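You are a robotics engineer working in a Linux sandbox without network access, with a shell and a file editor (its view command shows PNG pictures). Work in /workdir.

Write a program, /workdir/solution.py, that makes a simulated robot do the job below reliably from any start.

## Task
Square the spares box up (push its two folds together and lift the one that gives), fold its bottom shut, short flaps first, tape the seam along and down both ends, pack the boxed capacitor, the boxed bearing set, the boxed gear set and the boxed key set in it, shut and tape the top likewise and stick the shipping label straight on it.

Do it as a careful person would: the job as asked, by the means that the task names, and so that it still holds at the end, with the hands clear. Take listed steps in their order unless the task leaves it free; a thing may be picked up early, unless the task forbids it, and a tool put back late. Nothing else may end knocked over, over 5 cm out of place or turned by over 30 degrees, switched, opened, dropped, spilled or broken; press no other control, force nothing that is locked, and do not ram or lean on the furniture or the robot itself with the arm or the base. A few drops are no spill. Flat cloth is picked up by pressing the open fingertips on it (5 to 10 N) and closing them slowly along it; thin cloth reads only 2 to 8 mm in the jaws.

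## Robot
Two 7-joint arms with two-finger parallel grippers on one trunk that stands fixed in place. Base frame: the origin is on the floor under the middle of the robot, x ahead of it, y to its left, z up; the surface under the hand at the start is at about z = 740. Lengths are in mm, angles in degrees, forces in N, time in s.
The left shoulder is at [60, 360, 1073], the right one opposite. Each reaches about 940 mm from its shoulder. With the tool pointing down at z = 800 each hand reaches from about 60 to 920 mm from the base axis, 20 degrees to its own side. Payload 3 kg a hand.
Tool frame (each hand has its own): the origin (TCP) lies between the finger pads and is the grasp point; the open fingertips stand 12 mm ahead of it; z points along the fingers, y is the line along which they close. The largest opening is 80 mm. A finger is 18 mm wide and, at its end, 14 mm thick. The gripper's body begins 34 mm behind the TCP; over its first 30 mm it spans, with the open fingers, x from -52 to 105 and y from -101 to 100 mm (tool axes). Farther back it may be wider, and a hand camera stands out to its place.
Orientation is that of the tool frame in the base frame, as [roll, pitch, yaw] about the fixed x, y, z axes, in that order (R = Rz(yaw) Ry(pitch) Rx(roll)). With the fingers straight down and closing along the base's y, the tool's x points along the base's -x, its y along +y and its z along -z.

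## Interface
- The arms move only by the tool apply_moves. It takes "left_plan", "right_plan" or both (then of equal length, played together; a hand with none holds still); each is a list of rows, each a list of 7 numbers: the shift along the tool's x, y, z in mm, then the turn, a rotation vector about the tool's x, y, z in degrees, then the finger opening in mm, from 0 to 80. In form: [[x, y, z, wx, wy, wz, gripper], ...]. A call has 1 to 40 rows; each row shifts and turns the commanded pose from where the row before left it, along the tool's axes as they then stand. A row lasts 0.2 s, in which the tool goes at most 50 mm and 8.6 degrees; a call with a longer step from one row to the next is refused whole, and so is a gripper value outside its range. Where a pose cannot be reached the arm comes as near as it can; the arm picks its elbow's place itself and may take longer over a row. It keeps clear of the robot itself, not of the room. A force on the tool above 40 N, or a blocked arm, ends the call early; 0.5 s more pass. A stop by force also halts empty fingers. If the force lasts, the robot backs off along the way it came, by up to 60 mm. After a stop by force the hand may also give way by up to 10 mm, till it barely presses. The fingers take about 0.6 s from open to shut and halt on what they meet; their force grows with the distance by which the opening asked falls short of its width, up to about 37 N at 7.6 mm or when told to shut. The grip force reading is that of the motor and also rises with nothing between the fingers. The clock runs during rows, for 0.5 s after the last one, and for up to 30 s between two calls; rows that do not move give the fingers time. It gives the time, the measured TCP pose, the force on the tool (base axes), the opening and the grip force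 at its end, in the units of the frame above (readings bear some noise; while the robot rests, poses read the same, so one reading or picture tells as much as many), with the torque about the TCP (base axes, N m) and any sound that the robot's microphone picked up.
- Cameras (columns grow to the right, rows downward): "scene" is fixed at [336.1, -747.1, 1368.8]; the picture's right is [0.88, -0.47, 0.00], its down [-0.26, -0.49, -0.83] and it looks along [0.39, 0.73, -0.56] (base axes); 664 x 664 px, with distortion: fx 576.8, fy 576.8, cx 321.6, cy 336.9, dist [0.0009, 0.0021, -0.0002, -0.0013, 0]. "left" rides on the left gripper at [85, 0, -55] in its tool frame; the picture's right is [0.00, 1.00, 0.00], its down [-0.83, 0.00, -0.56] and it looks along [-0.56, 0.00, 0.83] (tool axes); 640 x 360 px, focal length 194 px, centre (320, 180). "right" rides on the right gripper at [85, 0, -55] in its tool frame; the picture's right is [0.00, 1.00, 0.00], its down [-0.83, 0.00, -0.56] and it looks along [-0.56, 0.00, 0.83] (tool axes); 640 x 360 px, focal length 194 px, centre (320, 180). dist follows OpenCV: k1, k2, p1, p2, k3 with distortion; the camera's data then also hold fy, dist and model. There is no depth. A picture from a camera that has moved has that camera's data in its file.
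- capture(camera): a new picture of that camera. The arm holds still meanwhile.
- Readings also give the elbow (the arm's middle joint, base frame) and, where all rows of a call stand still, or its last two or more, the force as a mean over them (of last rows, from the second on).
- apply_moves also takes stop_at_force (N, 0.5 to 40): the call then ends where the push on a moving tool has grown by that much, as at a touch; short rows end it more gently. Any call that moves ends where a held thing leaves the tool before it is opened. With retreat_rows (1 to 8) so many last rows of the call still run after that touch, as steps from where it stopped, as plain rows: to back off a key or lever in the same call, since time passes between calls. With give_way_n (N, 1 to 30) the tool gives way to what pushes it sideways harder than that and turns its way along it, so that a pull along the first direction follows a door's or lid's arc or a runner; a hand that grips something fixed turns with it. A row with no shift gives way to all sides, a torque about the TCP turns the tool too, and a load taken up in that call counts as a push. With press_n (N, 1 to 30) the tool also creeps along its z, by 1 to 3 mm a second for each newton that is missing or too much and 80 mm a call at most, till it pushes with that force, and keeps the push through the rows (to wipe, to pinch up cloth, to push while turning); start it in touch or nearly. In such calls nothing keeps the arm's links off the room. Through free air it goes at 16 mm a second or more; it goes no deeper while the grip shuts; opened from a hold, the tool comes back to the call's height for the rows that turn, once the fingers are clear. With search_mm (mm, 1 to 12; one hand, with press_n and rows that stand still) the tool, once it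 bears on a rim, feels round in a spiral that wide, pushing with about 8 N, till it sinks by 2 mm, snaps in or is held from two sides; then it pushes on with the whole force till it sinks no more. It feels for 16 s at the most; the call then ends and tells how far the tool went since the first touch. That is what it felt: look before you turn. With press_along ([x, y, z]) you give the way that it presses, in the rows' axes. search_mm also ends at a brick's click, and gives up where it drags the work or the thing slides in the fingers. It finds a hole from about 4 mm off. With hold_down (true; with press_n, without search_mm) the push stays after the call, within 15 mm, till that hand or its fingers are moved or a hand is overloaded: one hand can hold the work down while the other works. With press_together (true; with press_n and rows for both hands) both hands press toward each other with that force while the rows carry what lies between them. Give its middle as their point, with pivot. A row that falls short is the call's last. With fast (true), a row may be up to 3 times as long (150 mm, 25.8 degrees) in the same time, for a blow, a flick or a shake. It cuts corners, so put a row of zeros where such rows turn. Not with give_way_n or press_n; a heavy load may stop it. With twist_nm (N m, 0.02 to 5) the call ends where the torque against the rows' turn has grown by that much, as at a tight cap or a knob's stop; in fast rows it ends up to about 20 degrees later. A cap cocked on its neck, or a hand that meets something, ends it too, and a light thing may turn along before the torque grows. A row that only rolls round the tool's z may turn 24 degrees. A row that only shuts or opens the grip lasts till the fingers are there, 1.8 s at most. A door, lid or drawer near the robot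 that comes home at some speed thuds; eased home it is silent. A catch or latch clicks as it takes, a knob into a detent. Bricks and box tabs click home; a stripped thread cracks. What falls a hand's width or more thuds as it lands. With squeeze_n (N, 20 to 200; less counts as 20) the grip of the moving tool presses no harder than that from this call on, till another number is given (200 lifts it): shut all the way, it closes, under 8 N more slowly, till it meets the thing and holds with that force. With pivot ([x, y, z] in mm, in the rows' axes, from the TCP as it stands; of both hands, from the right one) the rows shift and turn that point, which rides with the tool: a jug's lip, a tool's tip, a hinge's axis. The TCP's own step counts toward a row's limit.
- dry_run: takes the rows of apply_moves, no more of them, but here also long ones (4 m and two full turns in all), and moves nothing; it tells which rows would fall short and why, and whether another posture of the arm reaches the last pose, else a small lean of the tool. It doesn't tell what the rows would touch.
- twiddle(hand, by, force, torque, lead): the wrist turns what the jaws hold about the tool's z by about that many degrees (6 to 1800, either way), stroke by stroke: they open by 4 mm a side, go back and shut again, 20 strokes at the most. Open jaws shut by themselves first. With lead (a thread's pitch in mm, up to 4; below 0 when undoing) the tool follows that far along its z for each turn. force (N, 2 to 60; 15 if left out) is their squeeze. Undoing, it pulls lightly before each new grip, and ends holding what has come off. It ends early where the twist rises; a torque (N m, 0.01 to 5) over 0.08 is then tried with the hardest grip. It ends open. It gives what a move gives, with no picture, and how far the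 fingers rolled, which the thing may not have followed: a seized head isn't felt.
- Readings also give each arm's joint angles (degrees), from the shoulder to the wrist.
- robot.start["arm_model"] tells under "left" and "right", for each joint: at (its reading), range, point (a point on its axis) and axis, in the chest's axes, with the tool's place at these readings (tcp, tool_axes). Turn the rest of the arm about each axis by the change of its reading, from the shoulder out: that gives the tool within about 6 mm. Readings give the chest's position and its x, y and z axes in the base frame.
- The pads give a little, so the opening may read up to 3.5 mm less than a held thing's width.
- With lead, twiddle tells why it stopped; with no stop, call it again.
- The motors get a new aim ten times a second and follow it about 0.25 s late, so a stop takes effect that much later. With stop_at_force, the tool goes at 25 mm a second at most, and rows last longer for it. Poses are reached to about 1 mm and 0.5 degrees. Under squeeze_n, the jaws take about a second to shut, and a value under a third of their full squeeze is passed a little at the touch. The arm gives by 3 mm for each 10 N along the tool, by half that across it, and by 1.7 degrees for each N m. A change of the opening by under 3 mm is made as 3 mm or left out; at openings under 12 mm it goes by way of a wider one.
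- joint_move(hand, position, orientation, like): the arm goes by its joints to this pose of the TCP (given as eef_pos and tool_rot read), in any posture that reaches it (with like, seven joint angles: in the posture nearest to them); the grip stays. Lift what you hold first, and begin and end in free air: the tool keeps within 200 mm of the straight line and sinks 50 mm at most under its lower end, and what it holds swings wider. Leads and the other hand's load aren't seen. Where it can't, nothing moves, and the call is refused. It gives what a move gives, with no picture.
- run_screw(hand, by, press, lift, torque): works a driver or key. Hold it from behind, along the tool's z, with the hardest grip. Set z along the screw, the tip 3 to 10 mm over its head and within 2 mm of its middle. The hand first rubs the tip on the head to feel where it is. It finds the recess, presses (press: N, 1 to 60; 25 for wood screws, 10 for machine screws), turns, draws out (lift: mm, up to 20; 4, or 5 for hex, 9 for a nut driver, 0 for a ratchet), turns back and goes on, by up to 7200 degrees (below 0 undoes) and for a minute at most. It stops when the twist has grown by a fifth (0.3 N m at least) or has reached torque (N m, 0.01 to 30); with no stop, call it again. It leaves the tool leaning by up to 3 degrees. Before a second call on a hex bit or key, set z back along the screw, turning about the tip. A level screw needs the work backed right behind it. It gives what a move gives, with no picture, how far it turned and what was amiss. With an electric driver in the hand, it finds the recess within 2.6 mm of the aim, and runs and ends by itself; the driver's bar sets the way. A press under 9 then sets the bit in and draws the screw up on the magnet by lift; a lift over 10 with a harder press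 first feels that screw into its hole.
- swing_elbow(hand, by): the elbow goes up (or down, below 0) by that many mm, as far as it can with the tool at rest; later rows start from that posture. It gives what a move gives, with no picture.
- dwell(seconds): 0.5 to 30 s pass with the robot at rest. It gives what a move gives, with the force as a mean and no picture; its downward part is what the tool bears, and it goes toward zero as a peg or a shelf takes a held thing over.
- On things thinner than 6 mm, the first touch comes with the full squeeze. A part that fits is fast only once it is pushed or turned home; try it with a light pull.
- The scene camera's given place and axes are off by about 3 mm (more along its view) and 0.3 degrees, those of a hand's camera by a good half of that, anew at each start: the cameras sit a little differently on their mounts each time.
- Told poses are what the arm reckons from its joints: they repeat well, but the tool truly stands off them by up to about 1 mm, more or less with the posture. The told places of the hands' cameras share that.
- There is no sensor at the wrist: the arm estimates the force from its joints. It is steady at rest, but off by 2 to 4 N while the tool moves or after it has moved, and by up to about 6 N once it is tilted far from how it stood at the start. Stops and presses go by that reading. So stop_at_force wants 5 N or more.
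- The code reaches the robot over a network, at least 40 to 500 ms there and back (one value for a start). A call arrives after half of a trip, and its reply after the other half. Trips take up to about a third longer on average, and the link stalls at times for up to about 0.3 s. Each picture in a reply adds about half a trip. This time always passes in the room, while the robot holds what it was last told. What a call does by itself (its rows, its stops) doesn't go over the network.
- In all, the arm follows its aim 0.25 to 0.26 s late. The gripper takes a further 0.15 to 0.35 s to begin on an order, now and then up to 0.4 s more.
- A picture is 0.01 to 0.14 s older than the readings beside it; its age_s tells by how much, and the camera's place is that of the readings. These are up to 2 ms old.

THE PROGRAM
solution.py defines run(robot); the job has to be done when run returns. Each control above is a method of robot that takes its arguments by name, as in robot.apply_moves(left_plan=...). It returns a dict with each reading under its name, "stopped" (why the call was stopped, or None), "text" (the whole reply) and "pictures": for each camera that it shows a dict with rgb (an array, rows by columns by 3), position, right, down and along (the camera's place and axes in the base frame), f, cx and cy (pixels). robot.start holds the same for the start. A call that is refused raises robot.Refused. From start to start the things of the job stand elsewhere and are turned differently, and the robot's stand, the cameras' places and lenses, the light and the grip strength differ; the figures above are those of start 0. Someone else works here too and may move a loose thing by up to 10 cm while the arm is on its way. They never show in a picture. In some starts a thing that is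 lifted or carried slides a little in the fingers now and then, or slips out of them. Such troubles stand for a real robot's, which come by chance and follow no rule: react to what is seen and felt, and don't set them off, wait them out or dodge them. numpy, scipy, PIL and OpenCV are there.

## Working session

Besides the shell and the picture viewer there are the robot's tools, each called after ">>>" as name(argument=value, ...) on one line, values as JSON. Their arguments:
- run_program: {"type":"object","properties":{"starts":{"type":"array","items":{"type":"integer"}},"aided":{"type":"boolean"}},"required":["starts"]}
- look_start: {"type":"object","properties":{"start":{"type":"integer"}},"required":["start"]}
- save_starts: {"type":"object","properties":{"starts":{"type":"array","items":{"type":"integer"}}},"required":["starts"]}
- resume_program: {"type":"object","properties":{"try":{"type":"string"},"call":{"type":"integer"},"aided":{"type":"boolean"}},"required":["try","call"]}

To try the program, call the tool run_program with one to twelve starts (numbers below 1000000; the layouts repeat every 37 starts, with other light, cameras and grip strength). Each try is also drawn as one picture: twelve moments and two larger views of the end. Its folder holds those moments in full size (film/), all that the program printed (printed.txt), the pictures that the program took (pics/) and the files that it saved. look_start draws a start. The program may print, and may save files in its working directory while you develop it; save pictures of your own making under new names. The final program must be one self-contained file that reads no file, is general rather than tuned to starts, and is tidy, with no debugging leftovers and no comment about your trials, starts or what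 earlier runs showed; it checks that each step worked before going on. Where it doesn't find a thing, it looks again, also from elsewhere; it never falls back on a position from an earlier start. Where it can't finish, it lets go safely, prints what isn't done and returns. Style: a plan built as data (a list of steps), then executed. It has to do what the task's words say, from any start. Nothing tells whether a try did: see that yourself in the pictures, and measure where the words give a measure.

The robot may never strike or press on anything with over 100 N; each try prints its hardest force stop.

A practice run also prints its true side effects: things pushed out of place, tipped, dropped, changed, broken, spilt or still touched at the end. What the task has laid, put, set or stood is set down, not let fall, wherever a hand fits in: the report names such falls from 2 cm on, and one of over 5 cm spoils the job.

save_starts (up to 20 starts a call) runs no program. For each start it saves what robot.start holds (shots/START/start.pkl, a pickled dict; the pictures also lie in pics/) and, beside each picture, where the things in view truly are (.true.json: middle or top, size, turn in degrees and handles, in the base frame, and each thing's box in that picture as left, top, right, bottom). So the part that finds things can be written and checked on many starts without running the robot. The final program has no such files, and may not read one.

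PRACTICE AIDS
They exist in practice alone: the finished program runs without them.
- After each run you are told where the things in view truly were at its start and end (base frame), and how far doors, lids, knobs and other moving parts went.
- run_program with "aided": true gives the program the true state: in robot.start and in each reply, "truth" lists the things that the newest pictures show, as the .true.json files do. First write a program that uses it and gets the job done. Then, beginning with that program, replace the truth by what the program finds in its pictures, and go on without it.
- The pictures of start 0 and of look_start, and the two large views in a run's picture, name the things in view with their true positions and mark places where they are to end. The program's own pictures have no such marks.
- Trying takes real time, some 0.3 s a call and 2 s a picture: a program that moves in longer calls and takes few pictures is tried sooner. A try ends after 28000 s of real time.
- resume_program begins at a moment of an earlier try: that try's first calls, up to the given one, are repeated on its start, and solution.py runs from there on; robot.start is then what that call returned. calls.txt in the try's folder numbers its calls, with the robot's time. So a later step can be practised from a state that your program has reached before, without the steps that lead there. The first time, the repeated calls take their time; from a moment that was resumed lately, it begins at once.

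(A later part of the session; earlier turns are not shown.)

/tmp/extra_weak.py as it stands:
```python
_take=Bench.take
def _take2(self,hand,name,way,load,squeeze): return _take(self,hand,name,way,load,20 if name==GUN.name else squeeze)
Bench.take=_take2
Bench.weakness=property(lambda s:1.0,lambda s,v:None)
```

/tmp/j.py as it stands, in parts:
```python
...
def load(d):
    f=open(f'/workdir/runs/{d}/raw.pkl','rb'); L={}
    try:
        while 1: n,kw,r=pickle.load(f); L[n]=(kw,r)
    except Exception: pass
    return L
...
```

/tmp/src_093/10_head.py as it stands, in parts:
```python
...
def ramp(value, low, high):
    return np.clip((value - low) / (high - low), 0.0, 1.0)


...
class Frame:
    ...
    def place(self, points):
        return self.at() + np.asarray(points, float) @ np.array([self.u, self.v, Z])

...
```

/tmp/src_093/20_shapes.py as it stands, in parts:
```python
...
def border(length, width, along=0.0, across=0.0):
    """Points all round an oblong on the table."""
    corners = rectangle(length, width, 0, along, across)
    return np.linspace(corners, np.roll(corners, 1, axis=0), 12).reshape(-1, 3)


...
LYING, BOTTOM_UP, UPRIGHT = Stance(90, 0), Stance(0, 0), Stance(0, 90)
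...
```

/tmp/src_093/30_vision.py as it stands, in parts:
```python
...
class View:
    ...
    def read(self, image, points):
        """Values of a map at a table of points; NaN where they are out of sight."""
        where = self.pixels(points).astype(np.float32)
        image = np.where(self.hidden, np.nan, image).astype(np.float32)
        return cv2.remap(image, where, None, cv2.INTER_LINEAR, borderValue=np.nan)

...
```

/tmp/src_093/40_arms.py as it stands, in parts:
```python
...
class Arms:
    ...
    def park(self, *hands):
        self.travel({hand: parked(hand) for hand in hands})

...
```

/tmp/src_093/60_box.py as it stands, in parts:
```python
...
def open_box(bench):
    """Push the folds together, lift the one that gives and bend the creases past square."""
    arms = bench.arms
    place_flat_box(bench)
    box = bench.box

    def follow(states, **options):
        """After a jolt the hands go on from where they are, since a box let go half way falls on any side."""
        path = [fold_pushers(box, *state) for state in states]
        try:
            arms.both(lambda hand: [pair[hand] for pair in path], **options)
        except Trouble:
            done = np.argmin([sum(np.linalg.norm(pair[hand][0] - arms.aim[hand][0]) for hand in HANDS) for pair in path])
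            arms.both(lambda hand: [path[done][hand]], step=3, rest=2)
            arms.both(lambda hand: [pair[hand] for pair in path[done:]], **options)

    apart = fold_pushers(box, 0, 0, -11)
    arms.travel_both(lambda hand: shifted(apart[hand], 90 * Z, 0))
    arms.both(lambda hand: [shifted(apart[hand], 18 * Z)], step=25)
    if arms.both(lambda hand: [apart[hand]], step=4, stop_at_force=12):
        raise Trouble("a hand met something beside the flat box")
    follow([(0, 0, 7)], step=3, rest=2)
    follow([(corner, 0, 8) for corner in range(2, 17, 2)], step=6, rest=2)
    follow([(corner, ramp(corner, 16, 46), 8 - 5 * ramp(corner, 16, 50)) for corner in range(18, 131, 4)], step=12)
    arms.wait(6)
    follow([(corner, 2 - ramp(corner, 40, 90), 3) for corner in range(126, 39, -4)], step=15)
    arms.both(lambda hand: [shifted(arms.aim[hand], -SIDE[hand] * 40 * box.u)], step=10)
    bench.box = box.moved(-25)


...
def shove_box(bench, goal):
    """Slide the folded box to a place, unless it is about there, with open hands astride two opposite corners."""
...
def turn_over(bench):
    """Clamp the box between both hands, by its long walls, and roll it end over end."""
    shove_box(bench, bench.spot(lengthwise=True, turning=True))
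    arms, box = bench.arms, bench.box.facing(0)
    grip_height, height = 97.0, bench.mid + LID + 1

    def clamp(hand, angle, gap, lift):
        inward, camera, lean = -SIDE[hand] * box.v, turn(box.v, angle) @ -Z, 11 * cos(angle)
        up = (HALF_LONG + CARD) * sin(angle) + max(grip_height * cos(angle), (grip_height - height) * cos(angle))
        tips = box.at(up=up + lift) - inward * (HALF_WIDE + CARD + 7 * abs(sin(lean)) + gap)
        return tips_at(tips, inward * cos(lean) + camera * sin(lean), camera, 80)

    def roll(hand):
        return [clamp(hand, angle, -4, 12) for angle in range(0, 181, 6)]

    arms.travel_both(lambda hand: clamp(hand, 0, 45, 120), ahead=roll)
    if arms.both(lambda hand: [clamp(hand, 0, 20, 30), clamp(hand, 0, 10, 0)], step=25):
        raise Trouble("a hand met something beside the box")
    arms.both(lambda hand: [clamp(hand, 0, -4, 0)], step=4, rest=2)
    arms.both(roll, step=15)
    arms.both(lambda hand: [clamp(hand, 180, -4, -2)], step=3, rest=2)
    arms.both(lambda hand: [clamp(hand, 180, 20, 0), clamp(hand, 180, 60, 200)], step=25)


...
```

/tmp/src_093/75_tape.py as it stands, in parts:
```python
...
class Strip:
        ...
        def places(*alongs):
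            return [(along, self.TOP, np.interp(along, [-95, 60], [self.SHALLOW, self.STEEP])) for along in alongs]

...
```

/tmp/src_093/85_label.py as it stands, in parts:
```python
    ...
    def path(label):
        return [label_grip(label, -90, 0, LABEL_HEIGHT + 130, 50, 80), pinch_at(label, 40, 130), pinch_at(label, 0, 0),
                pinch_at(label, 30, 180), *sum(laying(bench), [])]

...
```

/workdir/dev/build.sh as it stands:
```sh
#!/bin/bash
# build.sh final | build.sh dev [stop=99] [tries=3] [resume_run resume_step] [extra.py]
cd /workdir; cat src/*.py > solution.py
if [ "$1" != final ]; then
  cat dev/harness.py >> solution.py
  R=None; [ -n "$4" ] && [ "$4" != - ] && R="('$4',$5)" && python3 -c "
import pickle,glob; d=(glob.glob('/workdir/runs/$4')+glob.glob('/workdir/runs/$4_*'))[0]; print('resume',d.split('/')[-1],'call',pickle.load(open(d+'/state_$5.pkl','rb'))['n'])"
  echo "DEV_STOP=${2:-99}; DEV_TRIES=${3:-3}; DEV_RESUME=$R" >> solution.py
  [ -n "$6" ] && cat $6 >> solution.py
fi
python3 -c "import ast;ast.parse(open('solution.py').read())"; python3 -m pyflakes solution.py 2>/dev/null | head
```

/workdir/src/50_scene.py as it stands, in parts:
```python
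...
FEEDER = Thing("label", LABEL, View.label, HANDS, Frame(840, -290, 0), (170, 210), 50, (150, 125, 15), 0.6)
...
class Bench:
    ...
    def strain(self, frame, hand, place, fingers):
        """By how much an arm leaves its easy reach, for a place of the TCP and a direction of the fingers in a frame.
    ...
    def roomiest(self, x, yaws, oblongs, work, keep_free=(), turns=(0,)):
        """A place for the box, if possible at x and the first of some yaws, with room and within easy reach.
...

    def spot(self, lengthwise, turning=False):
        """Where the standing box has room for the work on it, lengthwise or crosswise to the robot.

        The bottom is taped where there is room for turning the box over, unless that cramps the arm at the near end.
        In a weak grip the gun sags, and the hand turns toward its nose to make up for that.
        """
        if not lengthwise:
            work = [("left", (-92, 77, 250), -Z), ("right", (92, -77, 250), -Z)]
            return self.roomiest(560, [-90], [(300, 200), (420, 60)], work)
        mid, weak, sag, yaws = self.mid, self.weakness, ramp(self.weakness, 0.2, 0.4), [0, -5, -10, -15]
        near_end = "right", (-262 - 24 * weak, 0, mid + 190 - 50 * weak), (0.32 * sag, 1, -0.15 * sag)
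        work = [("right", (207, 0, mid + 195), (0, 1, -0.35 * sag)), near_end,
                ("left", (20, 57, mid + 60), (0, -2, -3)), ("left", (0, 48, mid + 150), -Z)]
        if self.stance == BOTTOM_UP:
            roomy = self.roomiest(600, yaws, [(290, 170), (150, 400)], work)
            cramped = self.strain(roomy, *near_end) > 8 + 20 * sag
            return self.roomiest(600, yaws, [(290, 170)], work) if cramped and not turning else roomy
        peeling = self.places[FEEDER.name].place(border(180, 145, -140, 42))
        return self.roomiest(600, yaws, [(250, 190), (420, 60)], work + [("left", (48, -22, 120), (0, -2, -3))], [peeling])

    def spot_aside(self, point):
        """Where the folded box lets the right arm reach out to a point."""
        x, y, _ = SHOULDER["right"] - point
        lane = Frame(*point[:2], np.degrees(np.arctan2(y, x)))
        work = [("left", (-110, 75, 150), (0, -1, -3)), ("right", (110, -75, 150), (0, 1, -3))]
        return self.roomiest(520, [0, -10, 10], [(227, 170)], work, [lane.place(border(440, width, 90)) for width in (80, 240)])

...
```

```bash
cd /workdir && cp -r src /tmp/src_094b && python3 - <<'E'
import sys
sys.path.insert(0,'dev'); from ed import sub
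old=open('src/50_scene.py').read()
a=old.index("    def spot(self, lengthwise, turning=False):"); b=old.index("    def spot_aside")
new='''    def spot(self, lengthwise, taped=False):
        """Where the standing box has room for the work on it, lengthwise or crosswise to the robot.

        It is taped where there is also room for turning it over or for peeling the label, unless that cramps the arm.
        In a weak grip the gun sags, and the hand turns toward its nose to make up for that.
        """
        if not lengthwise:
            work = [("left", (-92, 77, 250), -Z), ("right", (92, -77, 250), -Z)]
            return self.roomiest(560, [-90], [(300, 200), (420, 60)], work)
        mid, weak, sag, yaws = self.mid, self.weakness, ramp(self.weakness, 0.2, 0.4), [0, -5, -10, -15]
        far_end = "right", (207, 0, mid + 195), (0, 1, -0.35 * sag)
        near_end = "right", (-262 - 24 * weak, 0, mid + 190 - 50 * weak), (0.32 * sag, 1, -0.15 * sag)
        work = [far_end, near_end, ("left", (20, 57, mid + 60), (0, -2, -3)), ("left", (0, 48, mid + 150), -Z)]
        if self.stance == BOTTOM_UP:
            oblongs = [(290, 170)]
            roomy = self.roomiest(600, yaws, oblongs + [(150, 400)], work)
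        else:
            oblongs, peeling = [(250, 190), (420, 60)], self.places[FEEDER.name].place(border(180, 145, -140, 42))
            roomy = self.roomiest(600, yaws, oblongs, work + [("left", (48, -22, 120), (0, -2, -3))], [peeling])
        cramped = self.strain(roomy, *near_end) > 8 + 20 * sag or self.strain(roomy, *far_end) > 28
        return self.roomiest(600, yaws, oblongs, work) if cramped and not taped else roomy

'''
open('src/50_scene.py','w').write(old[:a]+new+old[b:])
sub('60_box.py',"bench.spot(lengthwise=True, turning=True)","bench.spot(lengthwise=True, taped=True)")
sub('85_label.py','''    arms = bench.arms
    arms.park("left")
    arms.headroom = 255
    bench.loads.clear()
''','''    arms = bench.arms
    bench.loads.clear()
    shove_box(bench, bench.spot(lengthwise=True, taped=True))
    arms.park("left")
    arms.headroom = 255
''')
E
dev/build.sh final && cp /tmp/new.pkl /tmp/new138.pkl; cd dev && time OUT=/tmp/new.pkl python3 /tmp/st6.py; python3 - <<'E'
import pickle
o=pickle.load(open('/tmp/old.pkl','rb')); n=pickle.load(open('/tmp/new.pkl','rb'))
print('strong-grip changes')
for a,b in zip(o,n):
    if a[1]==0 and a[3]!=b[3]: print(a,'->',b[3:])
E
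```

```text
layout weak up station nearspan side farspan leftspan room turnroom
-- 4
(34, 1, 0, [665, -135, -10], 201, 191, 701, 688, 37, 9)
(14, 0.5, 0, [610, -30, 0], 206, 184, 695, 579, 10, 8)
(13, 1, 1, [620, -45, 0], 209, 197, 701, 581, 22, -73)
(23, 1, 1, [620, -45, 0], 209, 197, 701, 581, 32, -30)
(18, 1, 0, [665, -120, -10], 212, 185, 701, 679, 21, -63)
(13, 0.5, 1, [620, -45, 0], 213, 197, 701, 581, 22, -73)
(23, 0.5, 1, [620, -45, 0], 213, 197, 701, 581, 32, -30)
(18, 1, 1, [650, -120, -10], 215, 171, 685, 655, 24, -68)
(35, 1, 0, [655, -105, -10], 217, 169, 691, 663, 67, 10)
(18, 0.5, 1, [635, -105, -10], 219, 152, 670, 634, 12, -72)
-- 5
(7, 0.5, 1, [595, 75, 0], 299, 141, 706, 503, 50, 28)
(7, 0, 1, [610, 135, -15], 421, 146, 671, 531, 30, -25)
(18, 0.5, 0, [665, -135, -15], 230, 149, 681, 692, 28, -48)
(18, 0.5, 1, [635, -105, -10], 219, 152, 670, 634, 12, -72)
(5, 0.5, 0, [590, 15, 0], 232, 153, 685, 541, 37, 9)
(5, 1, 0, [590, 15, 0], 230, 153, 685, 541, 37, 9)
(33, 0.5, 0, [670, -135, -15], 233, 153, 686, 696, 41, -67)
(34, 0.5, 0, [665, -150, -15], 219, 157, 681, 700, 27, 19)
(0, 0.5, 0, [650, -90, -10], 229, 158, 687, 651, 60, 39)
(3, 0.5, 0, [650, -90, -10], 229, 158, 687, 651, 45, 40)
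-- 6
(1, 0.5, 1, [610, 45, 0], 279, 163, 711, 529, 87, 6)
(1, 1, 1, [610, 30, 0], 263, 167, 707, 536, 84, 7)
(11, 1, 0, [670, -90, -10], 238, 176, 707, 667, 60, 44)
(7, 0.5, 1, [595, 75, 0], 299, 141, 706, 503, 50, 28)
(8, 0.5, 1, [605, 45, 0], 276, 158, 706, 524, 73, -42)
(8, 1, 1, [605, 45, 0], 274, 158, 706, 524, 73, -42)
(14, 1, 0, [670, -105, -10], 226, 182, 706, 675, 58, -17)
(33, 1, 0, [670, -105, -10], 226, 182, 706, 675, 9, -71)
(15, 0.5, 0, [605, 30, 0], 253, 163, 703, 547, 8, 35)
(15, 1, 0, [605, 30, 0], 250, 163, 703, 547, 8, 35)
-- 7
(2, 1, 0, [685, -150, -15], 229, 174, 701, 716, 45, 20)
(2, 0.5, 0, [685, -135, -15], 244, 166, 701, 708, 49, 9)
(31, 0.5, 0, [675, -150, -15], 226, 165, 691, 708, 109, 21)
(31, 1, 0, [675, -150, -15], 222, 165, 691, 708, 109, 21)
(34, 0.5, 0, [665, -150, -15], 219, 157, 681, 700, 27, 19)
(33, 0.5, 0, [670, -135, -15], 233, 153, 686, 696, 41, -67)
(31, 0, 0, [660, -150, -10], 234, 297, 681, 693, 112, 27)
(18, 0.5, 0, [665, -135, -15], 230, 149, 681, 692, 28, -48)
(34, 1, 0, [665, -135, -10], 201, 191, 701, 688, 37, 9)
(2, 0, 0, [640, -165, 0], 235, 323, 699, 680, 57, 27)
-- 8
(15, 0.5, 1, [605, 15, 0], 251, 167, 698, 538, -5, 35)
(15, 1, 1, [605, 15, 0], 248, 167, 698, 538, -5, 35)
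(9, 0.5, 1, [605, -15, 0], 226, 175, 692, 553, 6, -22)
(9, 1, 1, [605, -15, 0], 223, 175, 692, 553, 6, -22)
(13, 0.5, 0, [635, -30, -5], 243, 165, 699, 604, 8, -69)
(13, 1, 0, [635, -30, -5], 239, 165, 699, 604, 8, -69)
(15, 0.5, 0, [605, 30, 0], 253, 163, 703, 547, 8, 35)
(15, 1, 0, [605, 30, 0], 250, 163, 703, 547, 8, 35)
(23, 0.5, 0, [635, -30, -5], 243, 165, 699, 604, 9, -17)
(23, 1, 0, [635, -30, -5], 239, 165, 699, 604, 9, -17)
strong-grip changes
(5, 0, 0, [515, 15, -10], 244, 126, 557, 486, 48, 54) -> ([575, 15, -5], 251, 223, 635, 532, 26, 35)
real	2m27.689s
user	4m45.661s
sys	0m0.408s
```

```bash
cd /workdir && dev/build.sh dev 99 5 - - /tmp/extra_weak.py
```

```text
(no output)
```

>>> run_program(starts=[9,24,15,18,2,7], aided=true)

```text
start 9: the program ran to its end; ended at 1062 s after 472 calls; force stops 0; side effects: none; picture: runs/095_start9/film.png
truly, at the start (base frame, mm): spares box middle [630.0, -75.0, 742.0], turned -87.0 degrees; boxed capacitor middle [834.0, 227.0, 767.0], turned 135.0 degrees; spares box inside top [585.0, -78.0, 818.0], turned -87.0 degrees; boxed bearing set middle [761.0, 299.0, 766.0], turned 141.0 degrees; boxed gear set middle [762.0, 150.0, 769.0], turned 131.0 degrees; boxed key set middle [683.0, 214.0, 765.0], turned 147.0 degrees; shipping label middle [853.0, -293.0, 815.0], turned -75.0 degrees; spares box back wall middle [638.0, -225.0, 751.0], turned to 178.0 degrees (shut 90.0, open 0.0); spares box back bottom flap middle [549.0, -230.0, 751.0], turned to 0.0 degrees (shut 90.0, open 0.0); spares box right wall middle [640.0, -260.0, 744.0], turned to 2.0 degrees (shut 90.0, open 0.0); spares box right bottom flap middle [555.0, -265.0, 744.0], turned to -0.0 degrees (shut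 90.0, open 0.0); spares box back top flap middle [727.0, -220.0, 751.0], turned to 0.0 degrees (shut 90.0, open 0.0); spares box front bottom flap middle [541.0, -80.0, 742.0], turned to 0.0 degrees (shut 90.0, open 0.0); spares box left wall middle [628.0, -40.0, 748.0], turned to 2.0 degrees (shut 90.0, open 0.0); spares box right top flap middle [725.0, -255.0, 744.0], turned to -0.0 degrees (shut 90.0, open 0.0); spares box left bottom flap middle [543.0, -45.0, 748.0], turned to 0.0 degrees (shut 90.0, open 0.0)
truly, at the end (base frame, mm): spares box middle [631.0, -144.0, 792.0], turned 178.0 degrees; shipping label middle [634.0, -98.0, 845.0], turned -93.0 degrees; spares box front top flap middle [633.0, -106.0, 843.0], turned to 90.1 degrees (shut 90.0, open 0.0); spares box back top flap middle [636.0, -29.0, 843.0], turned to 90.2 degrees (shut 90.0, open 0.0); spares box right top flap middle [561.0, -64.0, 839.0], turned to 89.9 degrees (shut 90.0, open 0.0); spares box left top flap middle [708.0, -70.0, 839.0], turned to 89.9 degrees (shut 90.0, open 0.0); spares box back wall middle [637.0, 10.0, 792.0], turned to 90.2 degrees (shut 90.0, open 0.0); spares box right wall middle [523.0, -63.0, 792.0], turned to 89.8 degrees (shut 90.0, open 0.0); spares box left wall middle [746.0, -72.0, 792.0], turned to 89.8 degrees (shut 90.0, open 0.0); spares box front bottom flap middle [633.0, -106.0, 742.0], turned to 90.0 degrees (shut 90.0, open 0.0); picking board middle [760.0, 219.0, 746.0], turned 138.0 degrees; label feeder middle [878.0, -286.0, 777.0], turned -75.0 degrees; red tape gun middle [636.0, -475.0, 769.0], turned 4.0 degrees
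truly, parts that move: spares box back wall turns from 90 (shut) to 0 (open) degrees: 178 at the start, 45.1 to 178 on the way, 90.2 at the end; spares box back bottom flap turns from 90 (shut) to 0 (open) degrees: 0 at the start, -9.3 to 90.2 on the way, 90 at the end; spares box right wall turns from 90 (shut) to 0 (open) degrees: 2 at the start, 2 to 134.9 on the way, 89.8 at the end; spares box right bottom flap turns from 90 (shut) to 0 (open) degrees: -0 at the start, -0.1 to 115.3 on the way, 89.7 at the end; spares box back top flap turns from 90 (shut) to 0 (open) degrees: 0 at the start, -60.8 to 90.3 on the way, 90.2 at the end; spares box front bottom flap turns from 90 (shut) to 0 (open) degrees: 0 at the start, -0.5 to 90.3 on the way, 90 at the end; spares box left wall turns from 90 (shut) to 0 (open) degrees: 2 at the start, 2 to 134.9 on the way, 89.8 at the end; spares box right top flap turns from 90 (shut) to 0 (open) degrees: -0 at the start, -2.1 to 114.4 on the way, 89.9 at the end
pack the gear set: the hand met the gear set instead of taking it
end 24@451 stick the labe t1061 e[-1.1 2.3 -0.5] [91 90 87 81]/89.8 [90 90 90 90]

start 24: the program ran to its end; ended at 1697 s after 724 calls; force stops 0; side effects: none; picture: runs/095_start24/film.png
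truly, at the start (base frame, mm): spares box middle [572.0, 68.0, 742.0], turned -82.0 degrees; boxed capacitor middle [773.0, 292.0, 767.0], turned 84.0 degrees; spares box inside top [528.0, 62.0, 818.0], turned -82.0 degrees; boxed bearing set middle [784.0, 393.0, 766.0], turned 89.0 degrees; boxed gear set middle [668.0, 300.0, 769.0], turned 79.0 degrees; boxed key set middle [669.0, 402.0, 765.0], turned 95.0 degrees; shipping label middle [842.0, -171.0, 815.0], turned -109.0 degrees; spares box right top flap middle [682.0, -103.0, 744.0], turned to -0.0 degrees (shut 90.0, open 0.0); spares box back top flap middle [681.0, -68.0, 751.0], turned to 0.0 degrees (shut 90.0, open 0.0); spares box right wall middle [598.0, -115.0, 744.0], turned to 2.0 degrees (shut 90.0, open 0.0); spares box back wall middle [593.0, -80.0, 751.0], turned to 178.0 degrees (shut 90.0, open 0.0); label feeder middle [867.0, -180.0, 777.0], turned -109.0 degrees; spares box right bottom flap middle [513.0, -126.0, 744.0], turned to -0.0 degrees (shut 90.0, open 0.0); spares box back bottom flap middle [505.0, -92.0, 751.0], turned to 0.0 degrees (shut 90.0, open 0.0); red tape gun middle [626.0, -356.0, 769.0], turned -7.0 degrees; spares box front top flap middle [660.0, 81.0, 742.0], turned to 0.0 degrees (shut 90.0, open 0.0)
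truly, at the end (base frame, mm): spares box middle [594.0, 42.0, 792.0], turned -180.0 degrees; shipping label middle [592.0, 87.0, 845.0], turned -89.0 degrees; spares box front top flap middle [594.0, 80.0, 843.0], turned to 90.2 degrees (shut 90.0, open 0.0); spares box back top flap middle [591.0, 157.0, 843.0], turned to 90.2 degrees (shut 90.0, open 0.0); spares box right top flap middle [519.0, 119.0, 839.0], turned to 89.9 degrees (shut 90.0, open 0.0); spares box left top flap middle [666.0, 118.0, 839.0], turned to 89.9 degrees (shut 90.0, open 0.0); spares box back wall middle [591.0, 196.0, 792.0], turned to 91.1 degrees (shut 90.0, open 0.0); spares box right wall middle [480.0, 118.0, 792.0], turned to 88.9 degrees (shut 90.0, open 0.0); spares box left wall middle [704.0, 119.0, 792.0], turned to 88.9 degrees (shut 90.0, open 0.0); spares box front bottom flap middle [594.0, 80.0, 742.0], turned to 90.0 degrees (shut 90.0, open 0.0); picking board middle [721.0, 345.0, 746.0], turned 86.0 degrees
truly, parts that move: spares box right top flap turns from 90 (shut) to 0 (open) degrees: -0 at the start, -1.5 to 113.9 on the way, 89.9 at the end; spares box back top flap turns from 90 (shut) to 0 (open) degrees: 0 at the start, -60.7 to 90.3 on the way, 90.2 at the end; spares box right wall turns from 90 (shut) to 0 (open) degrees: 2 at the start, 2 to 134.1 on the way, 88.9 at the end; spares box back wall turns from 90 (shut) to 0 (open) degrees: 178 at the start, 45.9 to 178 on the way, 91.1 at the end; spares box right bottom flap turns from 90 (shut) to 0 (open) degrees: -0 at the start, -1.2 to 114.6 on the way, 89.7 at the end; spares box back bottom flap turns from 90 (shut) to 0 (open) degrees: 0 at the start, -9.1 to 90.3 on the way, 90 at the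 end; spares box front top flap turns from 90 (shut) to 0 (open) degrees: 0 at the start, -61.4 to 90.3 on the way, 90.2 at the end; spares box left bottom flap turns from 90 (shut) to 0 (open) degrees: 0 at the start, -3.2 to 114.6 on the way, 89.7 at the end
tape the bottom: the tape does not take
pack the capacitor: the hand missed the capacitor
pack the capacitor: the left hand stopped (stopped in row 5 (left hand): the held thing left the tool; the commanded pose is now the measured one)
pack the capacitor: the left hand stopped (stopped in row 4 (left hand): the held thing left the tool; the commanded pose is now the measured one)
pack the gear set: the hand met the box on its way in
pack the gear set: the hand met the box on its way in
pack the key set: the left hand stopped (stopped in row 4 (left hand): the held thing left the tool; the commanded pose is now the measured one)
pack the key set: the left hand stopped (stopped in row 4 (left hand): the held thing left the tool; the commanded pose is now the measured one)
end 24@702 stick the labe t1696 e[0.4 2.9 0.5] [91 90 84 83]/88.9 [90 90 90 90]

start 15: the program ran to its end; ended at 1306 s after 519 calls; force stops 0; side effects: none; picture: runs/095_start15/film.png
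truly, at the start (base frame, mm): spares box middle [548.0, 139.0, 742.0], turned -20.0 degrees; boxed capacitor middle [734.0, 396.0, 767.0], turned 110.0 degrees; spares box inside top [533.0, 98.0, 818.0], turned -20.0 degrees; boxed bearing set middle [700.0, 492.0, 766.0], turned 115.0 degrees; boxed gear set middle [636.0, 358.0, 769.0], turned 105.0 degrees; boxed key set middle [593.0, 450.0, 765.0], turned 121.0 degrees; shipping label middle [788.0, -138.0, 815.0], turned -104.0 degrees; spares box left bottom flap middle [486.0, 72.0, 748.0], turned to 0.0 degrees (shut 90.0, open 0.0); spares box front bottom flap middle [517.0, 56.0, 742.0], turned to 0.0 degrees (shut 90.0, open 0.0); picking board middle [664.0, 421.0, 746.0], turned 113.0 degrees; spares box back bottom flap middle [658.0, 4.0, 751.0], turned to 0.0 degrees (shut 90.0, open 0.0); spares box left wall middle [515.0, 152.0, 748.0], turned to 2.0 degrees (shut 90.0, open 0.0); spares box right bottom flap middle [692.0, -4.0, 744.0], turned to -0.0 degrees (shut 90.0, open 0.0); spares box left top flap middle [544.0, 231.0, 748.0], turned to 0.0 degrees (shut 90.0, open 0.0); spares box back wall middle [689.0, 88.0, 751.0], turned to 178.0 degrees (shut 90.0, open 0.0); spares box front top flap middle [579.0, 223.0, 742.0], turned to 0.0 degrees (shut 90.0, open 0.0)
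truly, at the end (base frame, mm): spares box middle [608.0, 55.0, 792.0], turned -179.0 degrees; shipping label middle [608.0, 101.0, 845.0], turned -90.0 degrees; spares box front top flap middle [608.0, 93.0, 843.0], turned to 89.8 degrees (shut 90.0, open 0.0); spares box back top flap middle [606.0, 171.0, 843.0], turned to 90.2 degrees (shut 90.0, open 0.0); spares box right top flap middle [533.0, 131.0, 839.0], turned to 89.9 degrees (shut 90.0, open 0.0); spares box left top flap middle [680.0, 133.0, 839.0], turned to 89.9 degrees (shut 90.0, open 0.0); spares box back wall middle [605.0, 209.0, 792.0], turned to 90.5 degrees (shut 90.0, open 0.0); spares box right wall middle [495.0, 131.0, 792.0], turned to 89.5 degrees (shut 90.0, open 0.0); spares box left wall middle [718.0, 133.0, 792.0], turned to 89.5 degrees (shut 90.0, open 0.0); spares box front bottom flap middle [608.0, 93.0, 742.0], turned to 90.0 degrees (shut 90.0, open 0.0); picking board middle [664.0, 421.0, 746.0], turned 113.0 degrees; label feeder middle [813.0, -144.0, 777.0], turned -104.0 degrees
truly, parts that move: spares box left bottom flap turns from 90 (shut) to 0 (open) degrees: 0 at the start, -4.1 to 114.6 on the way, 89.7 at the end; spares box front bottom flap turns from 90 (shut) to 0 (open) degrees: 0 at the start, -0.5 to 90.3 on the way, 90 at the end; spares box back bottom flap turns from 90 (shut) to 0 (open) degrees: 0 at the start, -9.6 to 90.3 on the way, 90 at the end; spares box left wall turns from 90 (shut) to 0 (open) degrees: 2 at the start, 2 to 134 on the way, 89.5 at the end; spares box right bottom flap turns from 90 (shut) to 0 (open) degrees: -0 at the start, -1 to 114.6 on the way, 89.7 at the end; spares box left top flap turns from 90 (shut) to 0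 (open) degrees: 0 at the start, 0 to 114.8 on the way, 89.9 at the end; spares box back wall turns from 90 (shut) to 0 (open) degrees: 178 at the start, 46 to 178 on the way, 90.5 at the end; spares box front top flap turns from 90 (shut) to 0 (open) degrees: 0 at the start, -61.1 to 90.3 on the way, 89.8 at the end
pack the capacitor: the left arm stopped (stopped (left hand): the held thing left the tool; the commanded pose is now the measured one)
pack the key set: the left hand stopped (stopped in row 4 (left hand): the held thing left the tool; the commanded pose is now the measured one)
end 24@498 stick the labe t1305 e[ 0.8 2.3 -0.3] [90 90 81 80]/89.5 [90 90 90 90]

start 18: the program ran to its end; ended at 1456 s after 620 calls; force stops 0; side effects: none; picture: runs/095_start18/film.png
truly, at the start (base frame, mm): spares box middle [583.0, -135.0, 742.0], turned -96.0 degrees; boxed capacitor middle [724.0, 195.0, 767.0], turned -167.0 degrees; spares box inside top [538.0, -131.0, 818.0], turned -96.0 degrees; boxed bearing set middle [624.0, 172.0, 766.0], turned -162.0 degrees; boxed gear set middle [750.0, 93.0, 769.0], turned -172.0 degrees; boxed key set middle [653.0, 61.0, 765.0], turned -155.0 degrees; shipping label middle [797.0, -350.0, 815.0], turned -95.0 degrees; spares box back wall middle [567.0, -285.0, 751.0], turned to 178.0 degrees (shut 90.0, open 0.0); spares box right wall middle [564.0, -320.0, 744.0], turned to 2.0 degrees (shut 90.0, open 0.0); spares box back bottom flap middle [479.0, -275.0, 751.0], turned to 0.0 degrees (shut 90.0, open 0.0); spares box right bottom flap middle [479.0, -311.0, 744.0], turned to -0.0 degrees (shut 90.0, open 0.0); spares box back top flap middle [656.0, -294.0, 751.0], turned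 to 0.0 degrees (shut 90.0, open 0.0); spares box right top flap middle [648.0, -328.0, 744.0], turned to -0.0 degrees (shut 90.0, open 0.0); red tape gun middle [571.0, -505.0, 769.0], turned -11.0 degrees; spares box front bottom flap middle [494.0, -126.0, 742.0], turned to 0.0 degrees (shut 90.0, open 0.0); picking board middle [690.0, 129.0, 746.0], turned -164.0 degrees
truly, at the end (base frame, mm): spares box middle [647.0, -208.0, 792.0], turned 177.0 degrees; shipping label middle [650.0, -162.0, 845.0], turned -93.0 degrees; spares box front top flap middle [649.0, -170.0, 843.0], turned to 90.1 degrees (shut 90.0, open 0.0); spares box back top flap middle [652.0, -93.0, 843.0], turned to 90.1 degrees (shut 90.0, open 0.0); spares box right top flap middle [577.0, -128.0, 839.0], turned to 89.8 degrees (shut 90.0, open 0.0); spares box left top flap middle [724.0, -135.0, 839.0], turned to 89.8 degrees (shut 90.0, open 0.0); spares box back wall middle [654.0, -54.0, 792.0], turned to 90.5 degrees (shut 90.0, open 0.0); spares box right wall middle [539.0, -126.0, 792.0], turned to 89.5 degrees (shut 90.0, open 0.0); picking board middle [691.0, 129.0, 746.0], turned -164.0 degrees; label feeder middle [823.0, -352.0, 777.0], turned -95.0 degrees; red tape gun middle [584.0, -506.0, 769.0], turned -12.0 degrees
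truly, parts that move: spares box back wall turns from 90 (shut) to 0 (open) degrees: 178 at the start, 45.6 to 178 on the way, 90.5 at the end; spares box right wall turns from 90 (shut) to 0 (open) degrees: 2 at the start, 2 to 134.4 on the way, 89.5 at the end; spares box back bottom flap turns from 90 (shut) to 0 (open) degrees: 0 at the start, -8.8 to 90.2 on the way, 90 at the end; spares box right bottom flap turns from 90 (shut) to 0 (open) degrees: -0 at the start, -0.7 to 115.1 on the way, 89.7 at the end; spares box back top flap turns from 90 (shut) to 0 (open) degrees: 0 at the start, -61.1 to 90.3 on the way, 90.1 at the end; spares box right top flap turns from 90 (shut) to 0 (open) degrees: -0 at the start, -1.1 to 115.7 on the way, 89.8 at the end; spares box front bottom flap turns from 90 (shut) to 0 (open) degrees: 0 at the start, -0.5 to 90.3 on the way, 90 at the end; spares box left bottom flap turns from 90 (shut) to 0 (open) degrees: 0 at the start, -2.2 to 114.6 on the way, 89.7 at the end
end 24@598 stick the labe t1455 e[ 0.5 -0.  0.1] [91 90 87 80]/89.5 [90 90 90 90]

start 2: the program ran to its end; ended at 1248 s after 556 calls; force stops 0; side effects: none; picture: runs/095_start2/film.png
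truly, at the start (base frame, mm): spares box middle [658.0, -131.0, 742.0], turned -93.0 degrees; boxed capacitor middle [580.0, 218.0, 767.0], turned -47.0 degrees; spares box inside top [613.0, -128.0, 818.0], turned -93.0 degrees; boxed bearing set middle [649.0, 143.0, 766.0], turned -42.0 degrees; boxed gear set middle [655.0, 292.0, 769.0], turned -52.0 degrees; boxed key set middle [731.0, 223.0, 765.0], turned -36.0 degrees; shipping label middle [886.0, -375.0, 815.0], turned -103.0 degrees; picking board middle [654.0, 222.0, 746.0], turned -45.0 degrees; spares box back wall middle [651.0, -280.0, 751.0], turned to 178.0 degrees (shut 90.0, open 0.0); spares box back bottom flap middle [562.0, -276.0, 751.0], turned to 0.0 degrees (shut 90.0, open 0.0); spares box right wall middle [649.0, -316.0, 744.0], turned to 2.0 degrees (shut 90.0, open 0.0); spares box back top flap middle [740.0, -284.0, 751.0], turned to 0.0 degrees (shut 90.0, open 0.0); spares box right bottom flap middle [564.0, -311.0, 744.0], turned to -0.0 degrees (shut 90.0, open 0.0); spares box right top flap middle [734.0, -319.0, 744.0], turned to -0.0 degrees (shut 90.0, open 0.0); spares box left wall middle [660.0, -95.0, 748.0], turned to 2.0 degrees (shut 90.0, open 0.0); spares box front bottom flap middle [569.0, -126.0, 742.0], turned to 0.0 degrees (shut 90.0, open 0.0)
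truly, at the end (base frame, mm): spares box middle [634.0, -151.0, 792.0], turned 179.0 degrees; shipping label middle [634.0, -104.0, 845.0], turned -91.0 degrees; spares box front top flap middle [634.0, -113.0, 843.0], turned to 90.2 degrees (shut 90.0, open 0.0); spares box back top flap middle [634.0, -36.0, 843.0], turned to 90.2 degrees (shut 90.0, open 0.0); spares box right top flap middle [561.0, -73.0, 839.0], turned to 89.9 degrees (shut 90.0, open 0.0); spares box left top flap middle [708.0, -76.0, 839.0], turned to 89.9 degrees (shut 90.0, open 0.0); spares box back wall middle [635.0, 2.0, 792.0], turned to 90.5 degrees (shut 90.0, open 0.0); spares box right wall middle [522.0, -73.0, 792.0], turned to 89.5 degrees (shut 90.0, open 0.0); spares box left wall middle [746.0, -76.0, 792.0], turned to 89.5 degrees (shut 90.0, open 0.0); picking board middle [654.0, 222.0, 746.0], turned -45.0 degrees
truly, parts that move: spares box back wall turns from 90 (shut) to 0 (open) degrees: 178 at the start, 46.2 to 178 on the way, 90.5 at the end; spares box back bottom flap turns from 90 (shut) to 0 (open) degrees: 0 at the start, -9.2 to 90.1 on the way, 90 at the end; spares box right wall turns from 90 (shut) to 0 (open) degrees: 2 at the start, 2 to 133.8 on the way, 89.5 at the end; spares box back top flap turns from 90 (shut) to 0 (open) degrees: 0 at the start, -61.4 to 90.3 on the way, 90.2 at the end; spares box right bottom flap turns from 90 (shut) to 0 (open) degrees: -0 at the start, -0.7 to 115.4 on the way, 89.7 at the end; spares box right top flap turns from 90 (shut) to 0 (open) degrees: -0 at the start, -1.7 to 114.7 on the way, 89.9 at the end; spares box left wall turns from 90 (shut) to 0 (open) degrees: 2 at the start, 2 to 133.8 on the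 way, 89.5 at the end; spares box front bottom flap turns from 90 (shut) to 0 (open) degrees: 0 at the start, -0.6 to 90.3 on the way, 90 at the end
pack the gear set: the left hand stopped (stopped in row 4 (left hand): the held thing left the tool; the commanded pose is now the measured one)
pack the gear set: the right hand stopped (stopped in row 1 (left hand): the held thing left the tool; the commanded pose is now the measured one)
pack the key set: the left hand stopped (stopped in row 11 (left hand): the held thing left the tool; the commanded pose is now the measured one)
end 24@535 stick the labe t1248 e[-3.2 0.6 0.2] [90 90 81 79]/89.5 [90 90 90 90]

start 7: the program ran to its end; ended at 1292 s after 505 calls; force stops 0; side effects: none; picture: runs/095_start7/film.png
truly, at the start (base frame, mm): spares box middle [684.0, 41.0, 742.0], turned -93.0 degrees; boxed capacitor middle [787.0, 278.0, 767.0], turned 44.0 degrees; spares box inside top [639.0, 44.0, 818.0], turned -93.0 degrees; boxed bearing set middle [861.0, 348.0, 766.0], turned 49.0 degrees; boxed gear set middle [712.0, 351.0, 769.0], turned 39.0 degrees; boxed key set middle [779.0, 429.0, 765.0], turned 55.0 degrees; shipping label middle [912.0, -171.0, 815.0], turned -116.0 degrees; spares box back bottom flap middle [586.0, -103.0, 751.0], turned to 0.0 degrees (shut 90.0, open 0.0); spares box back wall middle [675.0, -108.0, 751.0], turned to 178.0 degrees (shut 90.0, open 0.0); spares box back top flap middle [763.0, -114.0, 751.0], turned to 0.0 degrees (shut 90.0, open 0.0); spares box front bottom flap middle [595.0, 47.0, 742.0], turned to 0.0 degrees (shut 90.0, open 0.0); spares box left bottom flap middle [601.0, 82.0, 748.0], turned to 0.0 degrees (shut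 90.0, open 0.0); picking board middle [781.0, 352.0, 746.0], turned 47.0 degrees; spares box left wall middle [686.0, 76.0, 748.0], turned to 2.0 degrees (shut 90.0, open 0.0); spares box front top flap middle [773.0, 36.0, 742.0], turned to 0.0 degrees (shut 90.0, open 0.0); spares box left top flap middle [771.0, 71.0, 748.0], turned to 0.0 degrees (shut 90.0, open 0.0)
truly, at the end (base frame, mm): spares box middle [598.0, -4.0, 792.0], turned 180.0 degrees; shipping label middle [595.0, 43.0, 845.0], turned -90.0 degrees; spares box front top flap middle [598.0, 35.0, 843.0], turned to 90.0 degrees (shut 90.0, open 0.0); spares box back top flap middle [595.0, 112.0, 843.0], turned to 90.0 degrees (shut 90.0, open 0.0); spares box right top flap middle [523.0, 74.0, 839.0], turned to 89.7 degrees (shut 90.0, open 0.0); spares box left top flap middle [670.0, 72.0, 839.0], turned to 89.7 degrees (shut 90.0, open 0.0); spares box back wall middle [595.0, 150.0, 792.0], turned to 91.6 degrees (shut 90.0, open 0.0); spares box right wall middle [484.0, 74.0, 792.0], turned to 88.4 degrees (shut 90.0, open 0.0); spares box left wall middle [708.0, 73.0, 792.0], turned to 88.4 degrees (shut 90.0, open 0.0); spares box back bottom flap middle [595.0, 112.0, 742.0], turned to 90.0 degrees (shut 90.0, open 0.0); picking board middle [781.0, 352.0, 746.0], turned 47.0 degrees
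truly, parts that move: spares box back bottom flap turns from 90 (shut) to 0 (open) degrees: 0 at the start, -10.5 to 90.3 on the way, 90 at the end; spares box back wall turns from 90 (shut) to 0 (open) degrees: 178 at the start, 47.1 to 178 on the way, 91.6 at the end; spares box back top flap turns from 90 (shut) to 0 (open) degrees: 0 at the start, -61.2 to 90.1 on the way, 90 at the end; spares box front bottom flap turns from 90 (shut) to 0 (open) degrees: 0 at the start, -0.5 to 90.3 on the way, 90 at the end; spares box left bottom flap turns from 90 (shut) to 0 (open) degrees: 0 at the start, -3.1 to 114.7 on the way, 89.7 at the end; spares box left wall turns from 90 (shut) to 0 (open) degrees: 2 at the start, 2 to 132.9 on the way, 88.4 at the end; spares box front top flap turns from 90 (shut) to 0 (open) degrees: 0 at the start, -60.9 to 90.3 on the way, 90 at the end; spares box left top flap turns from 90 (shut) to 0 (open) degrees: 0 at the start, 0 to 114.5 on the way, 89.7 at the end
pack the key set: the left arm stopped (stopped (left hand): the held thing left the tool; the commanded pose is now the measured one)
tape the top: the right hand stopped (stopped in row 4 (right hand): the held thing left the tool; the commanded pose is now the measured one)
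end 24@484 stick the labe t1291 e[ 1.4 2.7 -0.1] [92 82 85 79]/88.4 [90 90 90 90]
```

```bash
cd /workdir && python3 dev/verify.py 095; cat dev/verify.py | head -50; cat src/80_pack.py
```

```text
"""verify.py RUN...: per try, the last look into the open box and the last look at the finished box -> v/a.png"""
exec(open('/workdir/dev/vw.py').read())
from PIL import ImageDraw
tiles=[]
def crop(f,half,size):
    p=picture(f); v=View(p,np.zeros(2),80); hand='left' if 'left' in f[-12:] else 'right'
    c=v.eye*(1,1,0)+Z*(TABLE+60)-SIDE[hand]*210*Y+25*X; x,y=v.pixels(c)
    return Image.fromarray(p['rgb']).crop((int(x-half),int(y-half),int(x+half),int(y+half))).resize((size,size),Image.LANCZOS)
for d in sorted(sum([glob.glob(f'/workdir/runs/{r}*') for r in sys.argv[1:]],[])):
    F=[f for f in sorted(glob.glob(d+'/pics/*.png'),key=lambda f:int(f.split('/')[-1].split('_')[0])) if 'scene' not in f]
    J=[json.load(open(f[:-4]+'.json')) for f in F]
    lone=[i for i in range(1,len(F)-2) if 'right' in F[i][-12:] and 'left' in F[i-1][-12:] and J[i-1]['position'][2]<1060 and abs(J[i]['position'][2]-1165)<12
          and 'left' in F[i+1][-12:] and abs(J[i+1]['position'][2]-1165)<12 and J[i-1]['position'][1]>-60 and i<len(F)-12]
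    t=Image.new('RGB',(640,160)); i=lone[-1] if lone else len(F)-3
    for k,f in enumerate((F[i+1],F[i+2],F[-2],F[-1])): t.paste(crop(f,85,160),(160*k,0))
    ImageDraw.Draw(t).text((2,2),d.split('/')[-1],fill='yellow'); tiles.append(t)
out=Image.new('RGB',(1290,162*((len(tiles)+1)//2)),'white')
for k,t in enumerate(tiles): out.paste(t,(650*(k%2),162*(k//2)))
out.save('/workdir/v/a.png')
# ---------------------------------------------------------------------------- packing

def open_wide(bench, stray=None):
    """Slide the box near the parts, clear of a stray one, and bend its long flaps outward, out of the hand's way."""
    slide_box(bench, bench.packing_spot(stray), spreads=(62, 38))


def is_wide_open(bench):
    form = bench.see_box(right=(-35, 0), left=(-35, 0))
    return max(form.right, form.left) < -14


def crowding(bench, grip):
    """By how much the open fingers at a waypoint come too near to the neighbouring parts."""
    position, axes, opening = grip
    return max(0.0, 12 - bench.room([position + side * (opening / 2 + 7) * axes[:, 1] for side in (-1, 1)]))


def part_grip(bench, carton, place, deep):
    """The waypoint that holds a carton by its upper edges near one end, or deep, and its clearance from the box."""
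    (length, width, height), inward = carton.size, unit((SHOULDER["left"] - place.at()) * (1, 1, 0))
    end = length / 2 - 10
    holds = [(place.u, end, width + 24, 0)]
    if deep:
        holds = [(place.u, 0, width + 34, 0), (place.u, end, width + 24, 8), (place.v, 0, length + 24, 6)]
    options = []
    for (heading, ahead, opening, cost), side, lean in product(holds, (1, -1), (0, 7, 14, 21)):
        axes = turn(np.cross(Z, inward), lean) @ tool(leaning(-side * heading, 5), side * heading)
        tips = place.at(up=carton.foot + (max(7, height - 25) if deep else height - 10)) + side * heading * ahead
        grip = tips_at(tips, axes[:, 2], axes[:, 0], min(80, opening))
        options.append((grip, cost + lean / 3 + angle_between(bench.arms.aim["left"][1], axes) / 30 + 3 * crowding(bench, grip)))
    return bench.easiest("left", options)


def reach_part(bench, part, deep):
    """Find a part and bring the open hand over it. If the box is in the way, it is first slid aside.

    Returns the carton, its place and the waypoint of the grip.
    """
    arms = bench.arms

    def stance(carton, place):
        if part_grip(bench, carton, place, deep)[1] < -8 and bench.packing_spot(place).distance(bench.box) > 20:
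            open_wide(bench, place)
            is_wide_open(bench)
            arms.park("right")
        return shifted(part_grip(bench, carton, place, deep)[0], (135 if deep else 120) * Z, 80)

    carton, place = bench.see_part(part, stance)
    grip, _ = part_grip(bench, carton, place, deep)
    if angle_between(arms.aim["left"][1], grip[1]) > 40:
        arms.travel({"left": shifted(grip, 120 * Z)})
    arms.go("left", shifted(grip, (45 if deep else 35) * Z, grip[2]), step=25)
    return carton, place, shifted(grip)


def fetch_part(bench, part):
    """A part that could not be packed may lie askew or hemmed in: take it deep and set it down flat on the board."""
    arms, board = bench.arms, bench.places[TRAY.name]
    carton, place, grip = reach_part(bench, part, deep=True)
    slot = max(board.place(rectangle(100, 110, BOARD_SIZE[2])),
               key=lambda slot: min(bench.room([slot]), 70) - 0.1 * np.linalg.norm(slot - SHOULDER["left"]))
    way = slot - place.at(up=carton.foot)
    arms.go("left", grip, step=3, stop_at_force=7)
    arms.grip(["left"], 0, squeeze_n=20)
    if arms.width("left") < 20:
        raise Trouble(f"the hand missed the {part.name}")
    grip, home = arms.aim["left"], shifted(arms.aim["left"], way)
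    bench.loads["left"] = Load(arms.width("left") + 1, home)
    free = all(bench.clearance("left", shifted(grip, share * way + 55 * Z), arms.joints("left")) > -8
               for share in steps(0.2, 1, 0.2))
    lift = (55 if free else 220) * Z
    arms.go("left", shifted(grip, lift), shifted(home, lift), shifted(home, 15 * Z), step=12)
    arms.go("left", shifted(home, -15 * Z), step=3, stop_at_force=7)
    bench.release("left", 20)
    arms.go("left", shifted(arms.aim["left"], 70 * Z), step=20)


def take_part(bench, part):
    arms, again = bench.arms, part in bench.handled
    if again:
        fetch_part(bench, part)
    carton, _, grip = reach_part(bench, part, deep=False)
    bench.handled.add(part)
    if crowding(bench, arms.aim["left"]) > 3 and not again:
        raise Trouble(f"the {part.name} is hemmed in")
    bench.take("left", part.name, [grip], Load(carton.size[1], grip), 20)
    arms.go("left", shifted(grip, 60 * Z), step=15)


def lower_part(bench, part):
    """Go down the middle of the box, tip the hand toward the part's quarter and set the part down there."""
    arms, box = bench.arms, bench.box.facing(PACKING_YAW)
    camera = -part.across * box.v

    def slot(up, tipped=0.0, across=8.0):
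        axes = turn(box.v, -part.along * 14 * tipped) @ tool(leaning(-camera, 5), camera)
        return box.at(part.along * 17 * tipped, part.across * across, up), axes, None

    way_in = [slot(225), slot(120), slot(105, 0.5), slot(90, 1), slot(75, 1, 13)]
    arms.travel({"left": way_in[0]})
    if not bench.holds("left"):
        raise Trouble(f"the {part.name} has left the hand")
    if arms.go("left", *way_in[1:], step=5, spin=2, stop_at_force=9):
        raise Trouble("the hand met the box on its way in")
    for _ in range(2):
        if arms.aim["left"][0][2] > TABLE + 62:
            arms.go("left", slot(62, 1, 16), slot(51, 1, 16), step=2, stop_at_force=5)
    bench.release("left", 9)
    bench.stowed.add(part)
    arms.go("left", *way_in[:0:-1], step=6)
    arms.go("left", way_in[0], step=20)


def pack(bench, part):
    bench.arms.park("right")
    take_part(bench, part)
    bench.watch_box("right")
    lower_part(bench, part)


def is_packed(bench, part):
    """The part is no longer outside, and it shows on the box's floor: in its quarter, or elsewhere by its colour."""
    bench.see_box()
    box, levels = bench.box.facing(PACKING_YAW), np.array([[30], [bench.mid + LID]])
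    quarter = box.place([[(part.along * a, part.across * b, 30) for a in range(10, 106, 4)] for b in range(8, 72, 4)])
    cover = np.nan_to_num([view.read(view.carton(part.colour), quarter) for view in bench.views]).max(axis=0).mean()
    rays = [view.points(view.pixels(blob), levels)
            for view in bench.views for blob in blobs(view, view.tinted(part.colour, 0.3), 30, 50)]
    return part in bench.stowed and (cover > 0.23 or any(box.holds(ray, 2 * HALF_LONG, 2 * HALF_WIDE + 10) for ray in rays))
```

View /workdir/v/a.png

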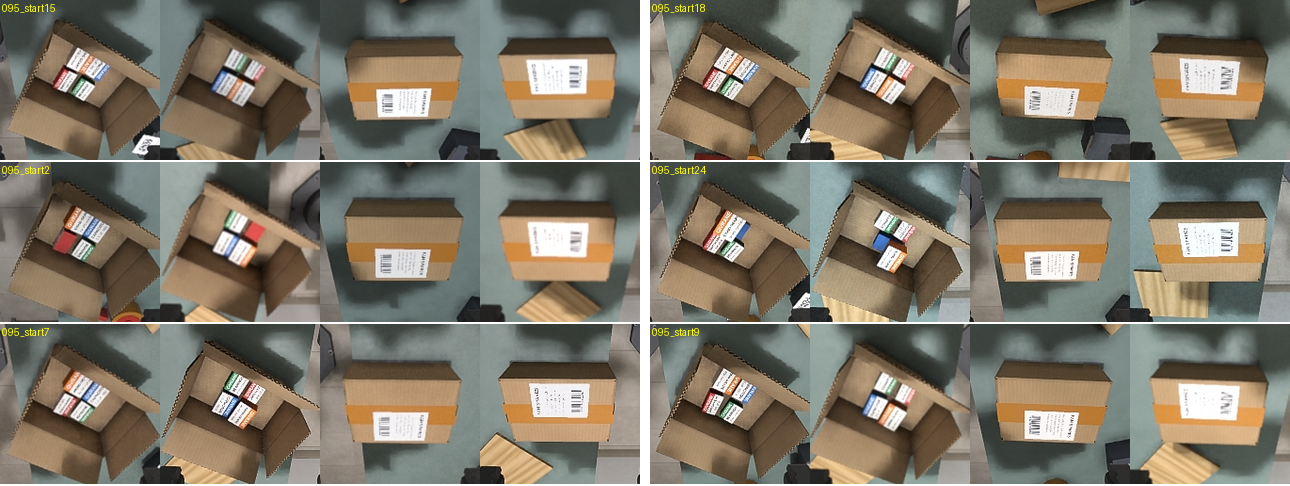

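```bash
cd /workdir && dev/build.sh final && md5sum solution.py && rm -rf /tmp/src_095 && cp -r src /tmp/src_095 && wc solution.py && grep -n "truth\|DEV_\|open(\|pickle" solution.py; tail -5 solution.py
```

```text
cbffd395ceb5364a0f218875ba46c820  solution.py
 2101 12188 99361 solution.py
1229:def is_open(bench):
1790:def is_wide_open(bench):
1827:            is_wide_open(bench)
        if not attempt(bench, step):
            let_go(bench)
            print("Not done:", "; ".join(left.name for left in PLAN[index:]))
            return
    print("The box is packed, taped and labelled.")
```

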